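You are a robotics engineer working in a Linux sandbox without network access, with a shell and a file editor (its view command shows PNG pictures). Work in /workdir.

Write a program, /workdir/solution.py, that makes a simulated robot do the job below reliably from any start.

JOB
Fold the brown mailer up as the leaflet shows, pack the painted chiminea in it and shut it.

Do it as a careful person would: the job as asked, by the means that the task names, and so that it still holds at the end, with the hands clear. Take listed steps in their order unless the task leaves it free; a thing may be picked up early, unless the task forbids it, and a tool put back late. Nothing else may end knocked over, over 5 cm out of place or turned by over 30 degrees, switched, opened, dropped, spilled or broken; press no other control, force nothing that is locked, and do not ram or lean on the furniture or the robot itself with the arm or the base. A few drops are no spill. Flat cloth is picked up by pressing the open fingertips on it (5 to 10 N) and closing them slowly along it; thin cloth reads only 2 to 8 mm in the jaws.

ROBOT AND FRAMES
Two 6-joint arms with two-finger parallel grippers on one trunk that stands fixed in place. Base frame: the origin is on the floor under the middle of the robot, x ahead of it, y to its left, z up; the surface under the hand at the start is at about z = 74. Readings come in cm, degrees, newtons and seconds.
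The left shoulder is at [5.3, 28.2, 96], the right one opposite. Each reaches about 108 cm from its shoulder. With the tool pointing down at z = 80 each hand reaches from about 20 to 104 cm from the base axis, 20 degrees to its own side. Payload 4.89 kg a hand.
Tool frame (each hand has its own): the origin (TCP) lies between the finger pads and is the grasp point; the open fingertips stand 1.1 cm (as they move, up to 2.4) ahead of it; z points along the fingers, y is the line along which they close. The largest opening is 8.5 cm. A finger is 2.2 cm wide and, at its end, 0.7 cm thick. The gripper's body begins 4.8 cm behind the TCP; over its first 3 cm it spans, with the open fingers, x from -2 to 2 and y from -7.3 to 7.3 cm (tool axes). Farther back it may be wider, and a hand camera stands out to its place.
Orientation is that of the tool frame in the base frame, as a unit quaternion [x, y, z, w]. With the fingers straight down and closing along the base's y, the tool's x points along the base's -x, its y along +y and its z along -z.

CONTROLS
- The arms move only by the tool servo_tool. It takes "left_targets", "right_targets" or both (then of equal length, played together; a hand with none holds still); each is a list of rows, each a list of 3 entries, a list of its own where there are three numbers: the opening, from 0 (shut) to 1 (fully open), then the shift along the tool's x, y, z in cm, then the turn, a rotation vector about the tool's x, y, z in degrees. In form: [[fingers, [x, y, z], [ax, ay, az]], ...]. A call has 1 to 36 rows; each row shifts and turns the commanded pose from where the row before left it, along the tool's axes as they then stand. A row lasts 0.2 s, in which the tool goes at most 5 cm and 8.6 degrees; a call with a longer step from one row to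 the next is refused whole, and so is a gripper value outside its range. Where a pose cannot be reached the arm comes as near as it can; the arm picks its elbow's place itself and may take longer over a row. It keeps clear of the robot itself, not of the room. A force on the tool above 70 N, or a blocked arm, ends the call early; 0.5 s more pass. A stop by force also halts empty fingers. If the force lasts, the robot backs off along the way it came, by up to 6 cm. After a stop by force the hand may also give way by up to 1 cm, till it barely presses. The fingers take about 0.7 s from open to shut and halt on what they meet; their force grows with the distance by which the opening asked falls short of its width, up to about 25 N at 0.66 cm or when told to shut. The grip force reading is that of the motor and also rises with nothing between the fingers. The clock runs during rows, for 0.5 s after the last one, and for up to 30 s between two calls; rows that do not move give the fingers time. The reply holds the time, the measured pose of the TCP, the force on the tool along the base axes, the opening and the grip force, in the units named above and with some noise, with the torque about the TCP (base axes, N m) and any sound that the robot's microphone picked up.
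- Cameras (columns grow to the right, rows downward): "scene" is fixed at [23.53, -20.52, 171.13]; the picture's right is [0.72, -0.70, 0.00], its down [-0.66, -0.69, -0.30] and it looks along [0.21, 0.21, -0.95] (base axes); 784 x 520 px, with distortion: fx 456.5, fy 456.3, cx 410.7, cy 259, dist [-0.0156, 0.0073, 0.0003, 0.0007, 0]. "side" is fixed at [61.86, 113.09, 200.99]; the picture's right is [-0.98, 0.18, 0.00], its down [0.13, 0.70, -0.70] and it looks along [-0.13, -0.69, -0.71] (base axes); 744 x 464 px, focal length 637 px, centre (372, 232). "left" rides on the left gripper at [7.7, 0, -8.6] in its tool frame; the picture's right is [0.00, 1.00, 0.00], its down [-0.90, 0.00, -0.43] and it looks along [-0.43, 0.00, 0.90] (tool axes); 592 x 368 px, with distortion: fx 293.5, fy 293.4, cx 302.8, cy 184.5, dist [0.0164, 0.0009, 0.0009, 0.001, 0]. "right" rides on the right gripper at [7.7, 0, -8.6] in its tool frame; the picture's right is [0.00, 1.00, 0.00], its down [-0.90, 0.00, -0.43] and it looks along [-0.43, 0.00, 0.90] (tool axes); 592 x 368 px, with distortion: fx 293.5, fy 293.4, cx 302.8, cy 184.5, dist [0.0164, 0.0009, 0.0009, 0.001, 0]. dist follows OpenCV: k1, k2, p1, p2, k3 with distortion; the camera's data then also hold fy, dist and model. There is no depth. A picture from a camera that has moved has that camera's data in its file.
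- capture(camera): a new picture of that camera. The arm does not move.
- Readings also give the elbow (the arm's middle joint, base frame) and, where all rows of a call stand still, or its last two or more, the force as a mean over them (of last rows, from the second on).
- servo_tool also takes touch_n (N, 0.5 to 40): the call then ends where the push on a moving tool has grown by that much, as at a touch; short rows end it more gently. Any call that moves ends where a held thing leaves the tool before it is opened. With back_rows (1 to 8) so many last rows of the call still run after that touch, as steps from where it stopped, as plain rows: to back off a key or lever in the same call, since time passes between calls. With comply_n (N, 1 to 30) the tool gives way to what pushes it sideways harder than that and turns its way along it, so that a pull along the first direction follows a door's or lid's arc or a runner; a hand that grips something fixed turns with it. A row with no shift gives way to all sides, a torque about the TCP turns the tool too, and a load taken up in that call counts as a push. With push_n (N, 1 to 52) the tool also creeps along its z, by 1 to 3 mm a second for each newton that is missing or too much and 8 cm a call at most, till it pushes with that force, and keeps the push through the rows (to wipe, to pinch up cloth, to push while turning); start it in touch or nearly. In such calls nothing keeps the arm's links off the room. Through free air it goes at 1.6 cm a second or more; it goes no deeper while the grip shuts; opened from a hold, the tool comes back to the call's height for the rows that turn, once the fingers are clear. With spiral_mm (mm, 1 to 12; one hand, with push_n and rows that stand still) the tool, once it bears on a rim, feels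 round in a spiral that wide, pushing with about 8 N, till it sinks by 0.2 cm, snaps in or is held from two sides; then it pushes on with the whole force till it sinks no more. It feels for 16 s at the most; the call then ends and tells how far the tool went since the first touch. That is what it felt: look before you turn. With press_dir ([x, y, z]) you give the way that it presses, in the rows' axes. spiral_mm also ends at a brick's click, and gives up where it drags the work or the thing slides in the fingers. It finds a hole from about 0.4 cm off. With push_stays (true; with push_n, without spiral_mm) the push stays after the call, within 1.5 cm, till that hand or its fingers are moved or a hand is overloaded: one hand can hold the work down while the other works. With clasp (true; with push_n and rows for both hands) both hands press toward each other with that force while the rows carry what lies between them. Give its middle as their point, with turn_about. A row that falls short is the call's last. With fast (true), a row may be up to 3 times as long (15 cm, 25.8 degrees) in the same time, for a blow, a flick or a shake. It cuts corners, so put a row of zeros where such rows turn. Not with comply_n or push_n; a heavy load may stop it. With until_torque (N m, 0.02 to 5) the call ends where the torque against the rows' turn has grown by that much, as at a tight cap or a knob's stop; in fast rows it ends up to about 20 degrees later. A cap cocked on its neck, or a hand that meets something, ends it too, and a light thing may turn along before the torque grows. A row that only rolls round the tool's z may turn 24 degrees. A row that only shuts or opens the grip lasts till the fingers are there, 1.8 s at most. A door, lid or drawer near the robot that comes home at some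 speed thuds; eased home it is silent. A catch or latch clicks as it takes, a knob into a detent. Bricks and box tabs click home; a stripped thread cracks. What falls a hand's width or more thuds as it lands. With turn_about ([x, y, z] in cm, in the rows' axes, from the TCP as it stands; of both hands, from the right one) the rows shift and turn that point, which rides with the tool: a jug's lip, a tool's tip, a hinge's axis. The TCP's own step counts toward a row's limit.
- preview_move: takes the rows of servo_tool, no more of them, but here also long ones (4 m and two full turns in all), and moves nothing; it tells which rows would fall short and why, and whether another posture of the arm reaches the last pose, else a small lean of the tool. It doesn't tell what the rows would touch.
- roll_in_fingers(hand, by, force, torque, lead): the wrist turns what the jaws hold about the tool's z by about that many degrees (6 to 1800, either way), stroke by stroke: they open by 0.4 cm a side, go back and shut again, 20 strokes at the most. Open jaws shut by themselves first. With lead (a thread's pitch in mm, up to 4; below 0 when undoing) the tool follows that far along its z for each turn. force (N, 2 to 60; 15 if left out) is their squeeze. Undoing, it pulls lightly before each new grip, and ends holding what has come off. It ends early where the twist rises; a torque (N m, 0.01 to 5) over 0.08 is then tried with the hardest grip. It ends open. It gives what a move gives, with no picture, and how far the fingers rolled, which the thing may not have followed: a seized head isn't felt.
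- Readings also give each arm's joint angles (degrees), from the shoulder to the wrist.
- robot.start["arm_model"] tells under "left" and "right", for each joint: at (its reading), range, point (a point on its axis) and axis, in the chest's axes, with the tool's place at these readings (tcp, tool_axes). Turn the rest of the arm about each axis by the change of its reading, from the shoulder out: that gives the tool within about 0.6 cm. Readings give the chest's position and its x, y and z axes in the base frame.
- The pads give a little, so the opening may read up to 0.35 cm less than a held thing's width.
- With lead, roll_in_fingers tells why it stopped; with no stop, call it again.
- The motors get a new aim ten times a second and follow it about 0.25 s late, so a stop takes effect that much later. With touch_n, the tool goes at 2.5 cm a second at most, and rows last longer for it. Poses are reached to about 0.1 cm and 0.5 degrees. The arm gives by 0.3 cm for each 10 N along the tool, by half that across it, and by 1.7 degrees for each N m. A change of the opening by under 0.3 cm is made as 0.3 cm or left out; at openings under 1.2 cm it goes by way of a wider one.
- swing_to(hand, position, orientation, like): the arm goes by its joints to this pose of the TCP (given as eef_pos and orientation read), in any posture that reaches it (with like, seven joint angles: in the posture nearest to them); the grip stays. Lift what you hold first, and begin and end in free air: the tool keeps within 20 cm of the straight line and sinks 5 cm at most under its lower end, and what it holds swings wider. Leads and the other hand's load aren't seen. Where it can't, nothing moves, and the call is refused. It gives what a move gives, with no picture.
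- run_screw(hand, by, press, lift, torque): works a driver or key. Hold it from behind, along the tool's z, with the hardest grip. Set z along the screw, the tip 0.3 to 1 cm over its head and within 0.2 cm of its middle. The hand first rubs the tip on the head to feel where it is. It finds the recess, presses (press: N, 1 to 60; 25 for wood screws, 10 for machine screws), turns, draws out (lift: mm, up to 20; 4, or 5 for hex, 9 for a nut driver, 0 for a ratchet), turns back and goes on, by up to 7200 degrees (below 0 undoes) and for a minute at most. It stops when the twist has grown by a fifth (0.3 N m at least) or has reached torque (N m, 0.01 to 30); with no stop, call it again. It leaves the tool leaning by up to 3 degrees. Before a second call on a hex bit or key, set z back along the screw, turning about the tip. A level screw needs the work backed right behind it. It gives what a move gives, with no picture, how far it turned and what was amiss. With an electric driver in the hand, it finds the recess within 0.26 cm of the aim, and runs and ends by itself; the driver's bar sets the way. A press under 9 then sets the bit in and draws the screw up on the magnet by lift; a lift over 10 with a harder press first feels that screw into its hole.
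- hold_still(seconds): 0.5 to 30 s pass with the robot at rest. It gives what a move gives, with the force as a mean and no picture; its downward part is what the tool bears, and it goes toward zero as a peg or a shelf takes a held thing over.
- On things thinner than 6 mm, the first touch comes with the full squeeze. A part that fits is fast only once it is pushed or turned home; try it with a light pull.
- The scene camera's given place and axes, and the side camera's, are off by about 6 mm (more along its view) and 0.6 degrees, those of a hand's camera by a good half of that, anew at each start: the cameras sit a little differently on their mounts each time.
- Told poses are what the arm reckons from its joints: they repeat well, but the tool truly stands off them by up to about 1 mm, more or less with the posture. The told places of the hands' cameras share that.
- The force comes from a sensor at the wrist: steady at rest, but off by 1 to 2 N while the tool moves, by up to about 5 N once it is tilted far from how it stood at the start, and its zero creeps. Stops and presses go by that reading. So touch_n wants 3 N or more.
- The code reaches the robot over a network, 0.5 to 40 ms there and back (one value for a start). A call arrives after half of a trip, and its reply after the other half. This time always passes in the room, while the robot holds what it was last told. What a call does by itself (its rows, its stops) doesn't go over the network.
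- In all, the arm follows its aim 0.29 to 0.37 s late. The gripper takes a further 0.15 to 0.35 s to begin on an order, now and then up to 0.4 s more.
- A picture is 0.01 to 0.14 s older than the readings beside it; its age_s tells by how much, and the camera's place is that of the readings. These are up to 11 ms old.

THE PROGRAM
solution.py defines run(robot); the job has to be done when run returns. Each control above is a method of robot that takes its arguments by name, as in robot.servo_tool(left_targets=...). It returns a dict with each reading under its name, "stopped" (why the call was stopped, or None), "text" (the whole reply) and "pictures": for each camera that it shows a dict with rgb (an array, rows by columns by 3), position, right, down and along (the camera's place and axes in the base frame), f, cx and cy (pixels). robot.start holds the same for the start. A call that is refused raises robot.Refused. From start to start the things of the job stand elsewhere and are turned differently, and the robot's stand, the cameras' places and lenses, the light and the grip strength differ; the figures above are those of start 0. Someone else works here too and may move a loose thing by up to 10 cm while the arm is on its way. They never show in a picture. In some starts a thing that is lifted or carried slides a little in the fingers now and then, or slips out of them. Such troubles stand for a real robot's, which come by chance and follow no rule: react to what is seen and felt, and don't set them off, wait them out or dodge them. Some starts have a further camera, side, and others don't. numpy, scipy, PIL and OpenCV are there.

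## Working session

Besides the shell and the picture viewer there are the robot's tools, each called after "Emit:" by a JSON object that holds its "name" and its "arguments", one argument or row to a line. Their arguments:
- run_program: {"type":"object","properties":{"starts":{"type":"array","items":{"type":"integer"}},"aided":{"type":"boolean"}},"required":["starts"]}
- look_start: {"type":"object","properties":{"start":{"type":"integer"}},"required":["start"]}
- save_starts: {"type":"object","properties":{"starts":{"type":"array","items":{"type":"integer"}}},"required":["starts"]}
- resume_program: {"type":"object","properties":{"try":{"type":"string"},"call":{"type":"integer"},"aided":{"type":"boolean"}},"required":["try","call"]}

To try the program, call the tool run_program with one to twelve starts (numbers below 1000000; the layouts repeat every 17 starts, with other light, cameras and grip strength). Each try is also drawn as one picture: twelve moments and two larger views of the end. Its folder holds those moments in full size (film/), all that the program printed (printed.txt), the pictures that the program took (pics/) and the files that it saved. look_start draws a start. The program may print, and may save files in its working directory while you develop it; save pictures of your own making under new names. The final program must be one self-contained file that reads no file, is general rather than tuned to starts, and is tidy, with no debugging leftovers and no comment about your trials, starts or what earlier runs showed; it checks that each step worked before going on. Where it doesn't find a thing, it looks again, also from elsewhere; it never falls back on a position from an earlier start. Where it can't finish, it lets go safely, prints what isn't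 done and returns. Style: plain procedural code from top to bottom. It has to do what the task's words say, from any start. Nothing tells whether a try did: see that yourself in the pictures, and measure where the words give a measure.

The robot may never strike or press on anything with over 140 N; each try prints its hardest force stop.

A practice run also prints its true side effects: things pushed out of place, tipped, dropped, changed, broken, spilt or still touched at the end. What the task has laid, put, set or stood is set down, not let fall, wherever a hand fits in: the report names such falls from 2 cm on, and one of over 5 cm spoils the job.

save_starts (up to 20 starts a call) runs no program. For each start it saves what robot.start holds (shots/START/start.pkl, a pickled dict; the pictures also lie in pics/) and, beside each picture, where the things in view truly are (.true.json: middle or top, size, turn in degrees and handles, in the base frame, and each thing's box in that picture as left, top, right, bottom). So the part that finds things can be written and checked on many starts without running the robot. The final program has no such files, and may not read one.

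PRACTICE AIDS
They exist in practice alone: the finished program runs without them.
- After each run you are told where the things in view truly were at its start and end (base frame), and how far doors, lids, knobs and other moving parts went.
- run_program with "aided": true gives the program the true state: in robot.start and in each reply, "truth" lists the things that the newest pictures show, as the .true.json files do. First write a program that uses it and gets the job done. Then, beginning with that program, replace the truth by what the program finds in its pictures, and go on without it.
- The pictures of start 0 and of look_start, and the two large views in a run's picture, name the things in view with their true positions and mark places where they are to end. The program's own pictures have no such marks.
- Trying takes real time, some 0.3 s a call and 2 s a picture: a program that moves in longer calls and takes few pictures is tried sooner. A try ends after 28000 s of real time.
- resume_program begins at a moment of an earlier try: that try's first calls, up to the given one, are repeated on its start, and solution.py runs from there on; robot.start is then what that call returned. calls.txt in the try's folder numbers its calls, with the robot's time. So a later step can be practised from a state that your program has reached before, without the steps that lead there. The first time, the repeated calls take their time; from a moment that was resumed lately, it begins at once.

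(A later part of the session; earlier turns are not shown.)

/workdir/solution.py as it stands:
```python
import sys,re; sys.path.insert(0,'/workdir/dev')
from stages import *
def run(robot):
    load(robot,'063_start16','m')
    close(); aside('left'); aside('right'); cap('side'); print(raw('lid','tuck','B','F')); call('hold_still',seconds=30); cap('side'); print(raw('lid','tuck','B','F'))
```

View /tmp/a.png

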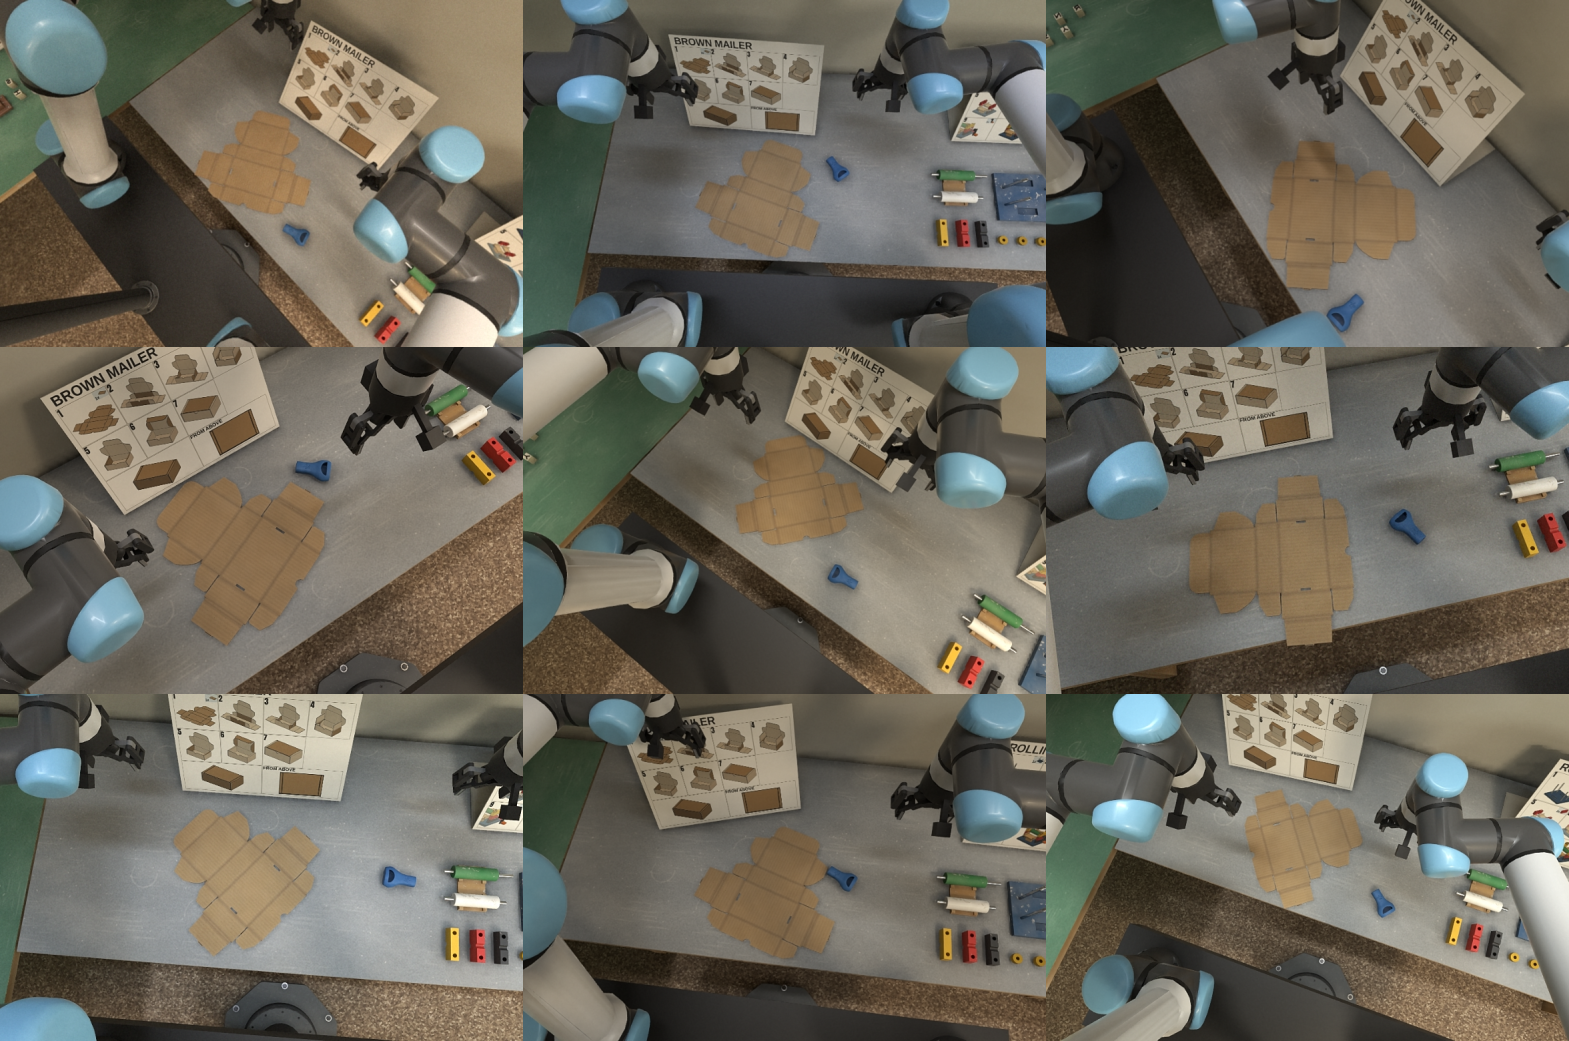

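View /tmp/b.png

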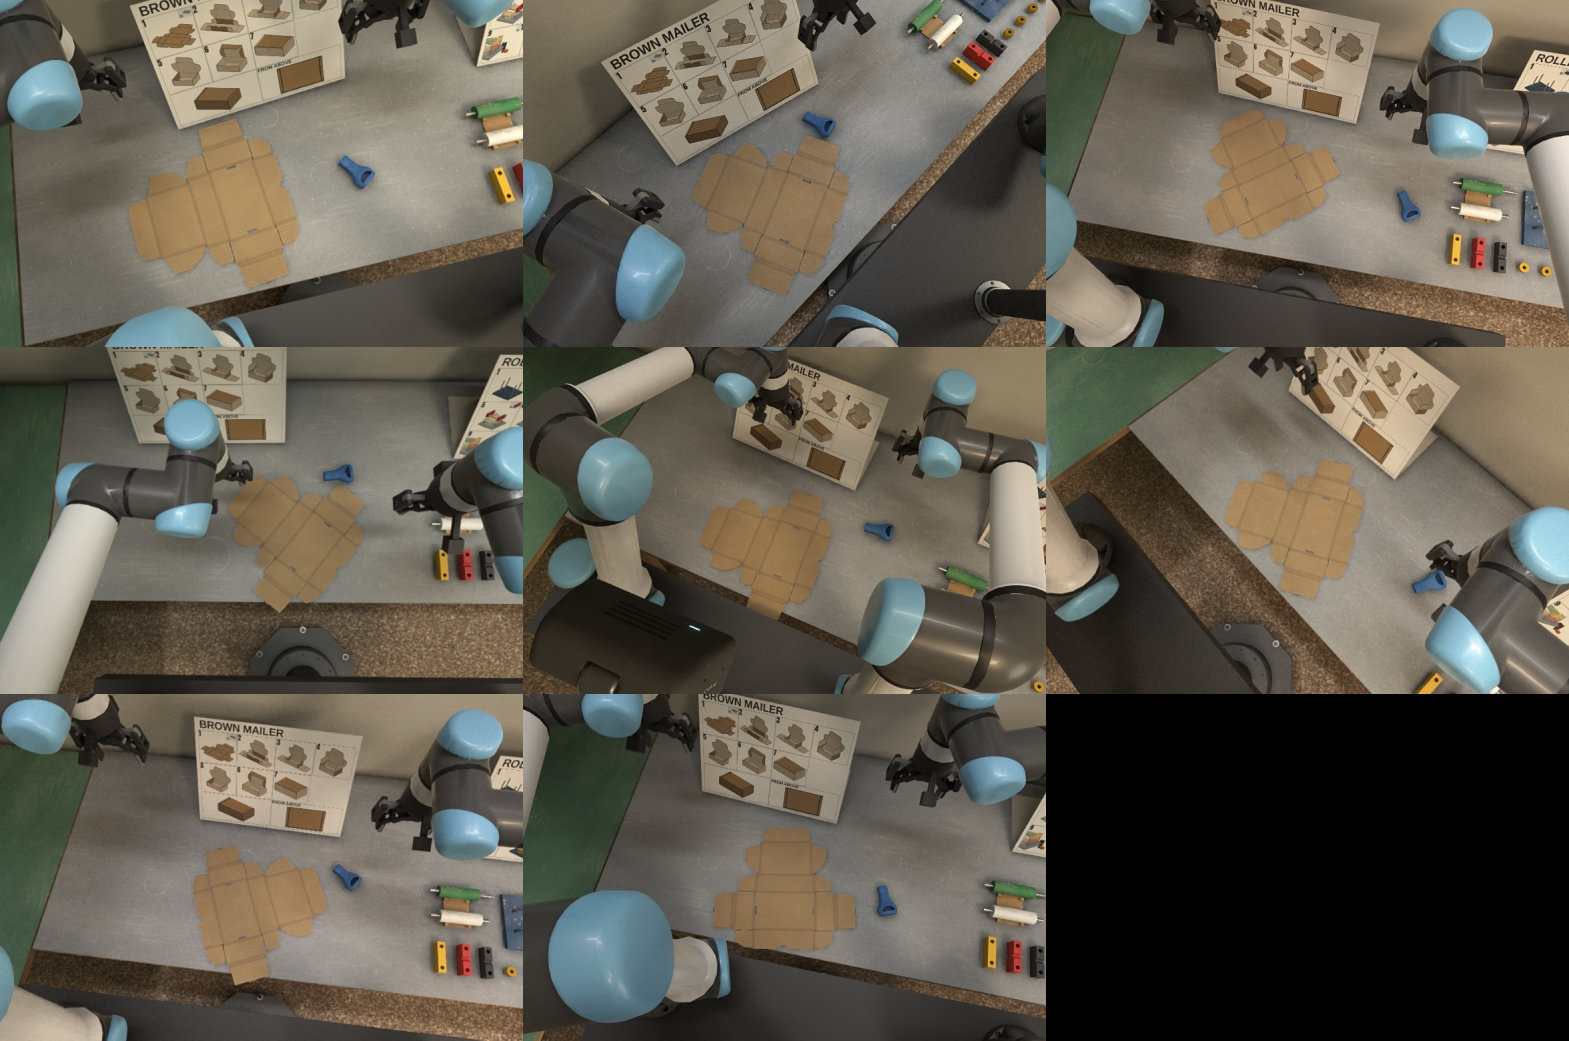

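```bash
cd /workdir; wc -l dev/*.py solution.py; cat dev/lib.py
```

```text
   43 dev/boxm.py
   20 dev/layouts.py
    7 dev/lg.py
  244 dev/lib.py
   21 dev/mont.py
  469 dev/stages.py
   19 dev/vis.py
    5 solution.py
  828 total
import numpy as np, cv2, pickle, os, sys
from scipy.spatial.transform import Rotation as Rot
np.set_printoptions(precision=2, suppress=True, linewidth=200)
A = lambda *v: np.array(v, float)
S = {}
HANDS = ('left', 'right')
DOWN = np.diag([-1., 1, -1])
def rot(ax, deg): return Rot.from_euler(ax, deg, degrees=True).as_matrix()
def unit(v): return np.asarray(v, float) / np.linalg.norm(v)
def frame(z, y):
    z = unit(z); y = unit(np.asarray(y, float) - z * (z @ y))
    return np.column_stack([np.cross(y, z), y, z])
def meas(h):
    r = S['r']
    return np.array(r[h + '_eef_pos'], float), Rot.from_quat(r[h + '_orientation']).as_matrix()
def sync(h):
    S[h] = (*meas(h), S[h][2] if h in S else S['r'][h + '_grip_width'] / 8.5)
def init(robot):
    S['robot'] = robot; S['r'] = robot.start; S['n'] = 0; S['truth'] = {}
    note(robot.start); S['arm'] = robot.start.get('arm_model')
    for h in HANDS: sync(h)
def note(r):
    for t in r.get('truth', []) or []:
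        t = dict(t); t['n'] = S['n']; S['truth'][t['name']] = t
def call(name, **k):
    S['n'] += 1
    r = getattr(S['robot'], name)(**k)
    note(r)
    ex = [l for l in extra(r) if l.strip()]
    if ex and name != 'capture': print('   #%d' % S['n'], *ex)
    open('log.txt', 'a').write('#%d %s %s\n%s\n' % (S['n'], name, {a: b for a, b in k.items() if 'targets' not in a}, r['text']))
    if 'left_eef_pos' in r: S['r'] = r
    return r
def cap(c): return call('capture', camera=c)['pictures'][c]
def ang(R0, R1): return np.degrees(np.linalg.norm(Rot.from_matrix(R0.T @ R1).as_rotvec()))
def move(left=None, right=None, v=4.0, w=8.0, rest=0, **opt):
    paths = {h: p for h, p in (('left', left), ('right', right)) if p is not None}
    m = max(map(len, paths.values()))
    rows = {h: [] for h in paths}
    cur = {h: S[h] for h in paths}
    for i in range(m):
        nxt = {h: p[min(i, len(p) - 1)] for h, p in paths.items()}
        n = int(max(1, *[np.ceil(max(np.linalg.norm(nxt[h][0] - cur[h][0]) / v, ang(cur[h][1], nxt[h][1]) / w) - 1e-6) for h in paths]))
        for h in paths:
            (p0, R0, g0), (p1, R1, g1) = cur[h], nxt[h]
            rv = Rot.from_matrix(R0.T @ R1).as_rotvec() / n
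            Rc = R0
            for k in range(n):
                rows[h].append([float(np.clip(g1, 0, 1)), (Rc.T @ (p1 - p0) / n).tolist(), np.degrees(rv).tolist()])
                Rc = Rc @ Rot.from_rotvec(rv).as_matrix()
        cur = nxt
    for h in paths: rows[h] += [[rows[h][-1][0], [0, 0, 0], [0, 0, 0]]] * rest
    N = len(next(iter(rows.values())))
    for i in range(0, N, 36):
        r = call('servo_tool', **{h + '_targets': rows[h][i:i + 36] for h in paths}, **opt)
        short = 'out of reach' in r['text']
        if r['stopped'] or short: break
    for h in paths: S[h] = cur[h]
    if r['stopped'] or short or 'push_n' in opt or 'comply_n' in opt:
        for h in paths: sync(h)
    r['bad'] = short or (bool(r['stopped']) and 'as much as was asked' not in r['stopped'])
    return r
def extra(r):
    return [l for l in r['text'].split('\n') if not l.startswith(('time_s', 'left_', 'right_', 'chest', 'truth')) and 'joints allow' not in l and 'stops so far' not in l and 'as much as was asked' not in l]
SHORT = {'front wall': 'F', 'back wall': 'B', 'lid': 'lid', 'tuck flap': 'tuck', 'left front ear': 'LFe', 'right front ear': 'RFe', 'left back ear': 'LBe', 'right back ear': 'RBe',
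         'left outer wall': 'Lo', 'left wall top': 'Lt', 'left inner wall': 'Li', 'right outer wall': 'Ro', 'right wall top': 'Rt', 'right inner wall': 'Ri', 'left lid wing': 'Lw', 'right lid wing': 'Rw'}
def angles():
    T = S['truth']; out = []
    for k, s in SHORT.items():
        t = T.get('brown mailer ' + k)
        if t and abs(t['now']) > 0.9: out.append('%s=%.0f%s' % (s, t['now'], '' if t['n'] == S['n'] else '?'))
    m = T.get('brown mailer')
    if m: out.append('box %s %s t%s%s' % (m['centre'], m['yaw'], m['tilt'], '' if m['n'] == S['n'] else '?'))
    return ' '.join(out)
def show(tag='', hands=HANDS):
    r = S['r']
    print('%d %s t=%.1f' % (S['n'], tag, r['time_s']), *['| %s d%s F%s w%.2f' % (h[0], meas(h)[0] - S[h][0], np.array(r[h + '_contact_force']), r[h + '_grip_width']) for h in hands], '|', angles())
def truebox():
    m = S['truth']['brown mailer']
    S['box'] = (A(m['centre'][0], m['centre'][1], 74.0), rot('z', m['yaw']))
def tipz(g):
    return np.interp(g, (0, .1, .25, .5, .75, 1), (2.38, 2.43, 2.42, 2.24, 1.79, 1.09))
def at(p, R, g=0., off=(0, 0, 0)):
    """pose that puts the point `off` (tool axes, from the middle of the fingertips) at box point p"""
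    c, B = S['box']; Rw = B @ R
    return (c + B @ A(*p) - Rw @ (A(*off) + A(0, 0, tipz(g))), Rw, g)
def shifted(h, d, g=None):
    p, R, g0 = S[h]
    return (p + A(*d), R, g0 if g is None else g)
def save(name):
    d = {k: v for k, v in S.items() if k != 'robot'}
    pickle.dump(d, open('ck_%s.pkl' % name, 'wb')); print('CHECKPOINT', name, 'call', S['n'])
def load(robot, run, name):
    S.update(pickle.load(open('/workdir/runs/%s/ck_%s.pkl' % (run, name), 'rb')))
    S['robot'] = robot; S['r'] = robot.start

def tip(h):
    c, B = S['box']; p, R = meas(h)
    return B.T @ (p + R[:, 2] * tipz(S[h][2]) - c)
def fbox(h): return S['box'][1].T @ np.array(S['r'][h + '_contact_force'])
def show(tag='', hands=HANDS):
    r = S['r']
    f = lambda v, d=2: ','.join('%.*f' % (d, x) for x in v)
    print('%d %s t=%.0f' % (S['n'], tag, r['time_s']), *['| %s (%s) F(%s) w%.2f' % (h[0], f(tip(h)), f(fbox(h), 1), r[h + '_grip_width']) for h in hands], '|', angles())
def press(h, n=15, rest=6):
    return move(**{h: [S[h]]}, rest=rest, push_n=n, push_stays=True, press_dir=list(S[h][1].T @ A(0, 0, -1)))
def bd(*d): return S['box'][1] @ A(*d)
def drag(h, c1, yaw1, n=8, v=1, w=3):
    truebox()
    c0,B0=S['box']; p,R,g=S[h]; B1=rot('z',yaw1); c1=A(*c1,74)
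    return move(**{h:[(c1+B1@B0.T@(p-c0),B1@B0.T@R,g)]},v=v,w=w,push_n=n,press_dir=list(R.T@A(0,0,-1)))

def lean(theta, az, roll=0):
    """fingers down, body leaning by theta toward azimuth az (box axes); roll 0: camera on the upper side"""
    return rot('z', az) @ rot('y', theta) @ DOWN @ rot('z', roll)

def _prism(poly, xw, step=.12):
    P = np.array(poly, float); out = []
    for a, b in zip(P, np.roll(P, -1, 0)):
        for t in np.linspace(0, 1, max(2, int(np.linalg.norm(b - a) / step) + 1)):
            q = a + (b - a) * t
            out += [(x, q[0], q[1]) for x in (-xw, 0, xw)]
    return out
def _link(a, b, r, xw):
    a, b = A(*a), A(*b); d = unit(b - a) * r; n = A(-d[1], d[0])
    return _prism([a - d, a - .7 * d + .7 * n, a + n, b + n, b + .7 * d + .7 * n, b + d, b + .7 * d - .7 * n, b - n, a - n, a - .7 * d - .7 * n], xw, .3)
_G = {}
def grip_points(g):
    """points on the gripper, tool axes, from the middle of the fingertips"""
    if g in _G: return _G[g]
    h = 4.25 * g; T = tipz(g)
    f = _prism([(h, 0), (h + .43, 0), (h + .7, -.35), (h + .7, -4.3), (h, -4.3)], 1.1)
    f += _prism([(h + .7, -.4), (h + 1.3, -1.0), (h + 1.3, -4.3), (h + .7, -4.3)], .75)
    f += _prism([(h + .1, -4.2), (h + 1.5, -4.1), (h + 3.0, -4.8), (h + 3.1, -5.8), (h + .1, -5.8)], 1.3, .3)
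    f += _link((h + .8, -5.1), (1.3, -9.2 - T), .6, 1.9)
    e = (np.interp(g, (0, .5, 1), (5.8, 6.4, 6.5)), np.interp(g, (0, .5, 1), (-7.1, -8.3, -9.7)) - T)
    f += _link((h + 2.6, -5.3), e, .6, 1.2)
    f = np.array(f); f = np.vstack([f, f * A(1, -1, 1)])
    b = _prism([(-2.5, -4.8), (2.5, -4.8), (4.2, -8.5), (-4.2, -8.5)], 2.0, .4)
    b += [(3.8 * np.cos(a), 3.8 * np.sin(a), z) for a in np.linspace(0, 6.28, 24) for z in np.arange(-9.5, -21, -1)]
    b += [(x, y, z) for x in np.linspace(-5.5, -3.3, 3) for y in np.linspace(-1.6, 1.6, 4) for z in np.linspace(-13, -8.3, 5)]
    b += [tuple(A(7.7, 0, -8.6) + a * A(-.43, 0, .9) + c * A(.9, 0, .43) + A(0, y, 0)) for a in np.linspace(-3.6, 0.2, 5) for c in np.linspace(-1.3, 1.3, 4) for y in np.linspace(-1.4, 1.4, 4)]
    _G[g] = np.vstack([f, np.array(b) - A(0, 0, T)])
    return _G[g]
def push_pose(hinge, u0, n0, phi, L, s, r, R, g=0., span=(-99, 99), gap=0., t=.14):
    """tip at radius r and s along the hinge, just touching the outer face of a panel of length L folded by phi from u0 toward n0"""
    u0, n0 = A(*u0), A(*n0); a = np.radians(phi)
    u = u0 * np.cos(a) + n0 * np.sin(a); n = n0 * np.cos(a) - u0 * np.sin(a); e = np.abs(np.cross(u0, n0))
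    P = grip_points(g) @ R.T
    m = (P @ u + r <= L) & (P @ e + s >= span[0]) & (P @ e + s <= span[1])
    return at(A(*hinge) + e * s + u * r - n * ((P[m] @ n).max() + t + gap), R, g)
def push_pose(hinge, u0, n0, phi, L, s, depth, R, g=0., span=(-99, 99), gap=0., t=.14):
    """fingertips `depth` past the free edge and s along the hinge, just touching the outer face of a panel of length L folded by phi from u0 toward n0"""
    u0, n0 = A(*u0), A(*n0); a = np.radians(phi)
    u = u0 * np.cos(a) + n0 * np.sin(a); n = n0 * np.cos(a) - u0 * np.sin(a); e = np.abs(np.cross(u0, n0))
    z = unit((R[:, 2] @ u, R[:, 2] @ n))
    m = unit(A(z[1], -z[0]) + A(0, 1)) if z[1] < 0 else A(0, 1)
    q = A(L, 0) + depth * (z if z[1] < 0 else A(-1, 0))
    P = grip_points(g) @ R.T
    P = P[(P @ e + s >= span[0]) & (P @ e + s <= span[1])]
    Q = np.column_stack([P @ u, P @ n]) + q
    mm = np.where(np.abs(m) < 1e-6, 1e-6, m)
    t0, t1 = (A(0, -t) - Q) / mm, (A(L, t) - Q) / mm
    lo, hi = np.minimum(t0, t1).max(1), np.maximum(t0, t1).min(1)
    q = q + m * (lo[lo <= hi].min() - gap)
    return at(A(*hinge) + e * s + u * q[0] + n * q[1], R, g)

def fk(h, q):
    m = S['arm'][h]; R = np.eye(3); t = np.zeros(3); pts = []; axes = []
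    for i in range(7):
        a, p = A(*m['axis'][i]), A(*m['point'][i]) + A(0, 0, 96)
        pts.append(R @ p + t); axes.append(R @ a)
        if i != 2:
            Q = Rot.from_rotvec(unit(a) * np.radians(q[i] - m['at'][i])).as_matrix()
            t = t + R @ (p - Q @ p); R = R @ Q
    return R @ (A(*m['tcp']) + A(0, 0, 96)) + t, R @ np.array(m['tool_axes']).T, np.array(pts), np.array(axes)
def ik(h, p, R, q):
    q = np.array(q, float)
    for _ in range(60):
        p1, R1, pts, axes = fk(h, q)
        e = np.r_[p - p1, 30 * Rot.from_matrix(R @ R1.T).as_rotvec()]
        if np.linalg.norm(e) < .02: break
        J = np.vstack([np.cross(axes, p1 - pts).T, 30 * axes.T])
        d = J.T @ np.linalg.solve(J @ J.T + .5 * np.eye(6), e)
        q += np.degrees(d * min(1, .3 / np.abs(d).max()))
    return q, np.linalg.norm(e)
def joints(h): return A(*S['r'][h + '_joint angles'])
def solve(h, p, R, q=None):
    q = joints(h) if q is None else q
    p0, R0 = fk(h, q)[:2]
    tilt = Rot.align_vectors([R[:, 2]], [R0[:, 2]])[0]
    for t in (.25, .5, .75, 1):
        q, e = ik(h, p0 + (p - p0) * t, Rot.from_rotvec(tilt.as_rotvec() * t).as_matrix() @ R0, q)
    M = fk(h, q)[1].T @ R
    q[6] -= np.degrees(np.arctan2(M[1, 0], M[0, 0]))
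    q, e = ik(h, p, R, q)
    q[6] = (q[6] + 180) % 360 - 180
    return q, e
def way(h, pose, n=6):
    """straight way for the TCP with the wrist turning inside its range"""
    p0, R0, g0 = S[h]; p1, R1, g1 = pose
    q0 = joints(h); q1 = solve(h, p1, R1)[0]
    return [(p0 + (p1 - p0) * t, fk(h, q0 + (q1 - q0) * t)[1], g1) for t in np.arange(1, n) / n] + [pose]
def go(left=None, right=None, **k):
    return move(**{h: way(h, w) for h, w in (('left', left), ('right', right)) if w is not None}, **k)

def raw(*names):
    T = S['truth']; inv = {v: k for k, v in SHORT.items()}
    return ' '.join('%s=%s' % (n, T['brown mailer ' + inv[n]]['now']) for n in names if 'brown mailer ' + inv[n] in T)
def boxyaw(): B = S['box'][1]; return np.degrees(np.arctan2(B[1, 0], B[0, 0]))
def side_roll(az):
    """+-90: the roll that leaves the camera toward the robot"""
    return 90 if np.sin(np.radians(az + boxyaw())) > 0 else -90
def blade(E, az, th, u, z, g=1.):
    """lower finger's inner tip edge at u outside of edge point E, its heel z above the table"""
    r = side_roll(az); d = A(np.cos(np.radians(az)), np.sin(np.radians(az)))
    return at((*(A(*E) + d * u), z + .43 * np.sin(np.radians(th))), lean(th, az, r), g, (0, np.sign(r) * 4.25 * g, 0))
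def lift_off(h, dz=6, g=None):
    move(**{h: [shifted(h, (0, 0, dz), g)]}, rest=2); sync(h)
def hold(h, pt, R, n=6, g=0., off=(0, 0, 0), z=.28):
    go(**{h: at((*pt, z + 6), R, g, off)})
    move(**{h: [at((*pt, z + .6), R, g, off)]}, v=3, rest=2)
    move(**{h: [at((*pt, z - .5), R, g, off)]}, v=.15, touch_n=3)
    press(h, n)
from scipy.spatial import cKDTree
def cloud(pose):
    p, R, g = pose; g = round(g, 2)
    return (grip_points(g)[::3] + A(0, 0, tipz(g))) @ R.T + p
def gap(a, b): return cKDTree(cloud(a)).query(cloud(b))[0].min()
_move = move
def move(left=None, right=None, **k):
    L, R = left or [S['left']], right or [S['right']]
    for i in range(max(len(L), len(R))):
        a, b = L[min(i, len(L) - 1)], R[min(i, len(R) - 1)]
        if np.linalg.norm(a[0] - b[0]) < 30:
            d = gap(a, b)
            if d < .6: print('   !! hands %.1f apart at waypoint %d of call %d' % (d, i, S['n'] + 1)); break
    return _move(left, right, **k)

def preview(h, path):
    rows = []; p0, R0, g = S[h]
    for p1, R1, g in path:
        rows.append([g, (R0.T @ (p1 - p0)).tolist(), np.degrees(Rot.from_matrix(R0.T @ R1).as_rotvec()).tolist()]); p0, R0 = p1, R1
    return S['robot'].preview_move(**{h + '_targets': rows})
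```

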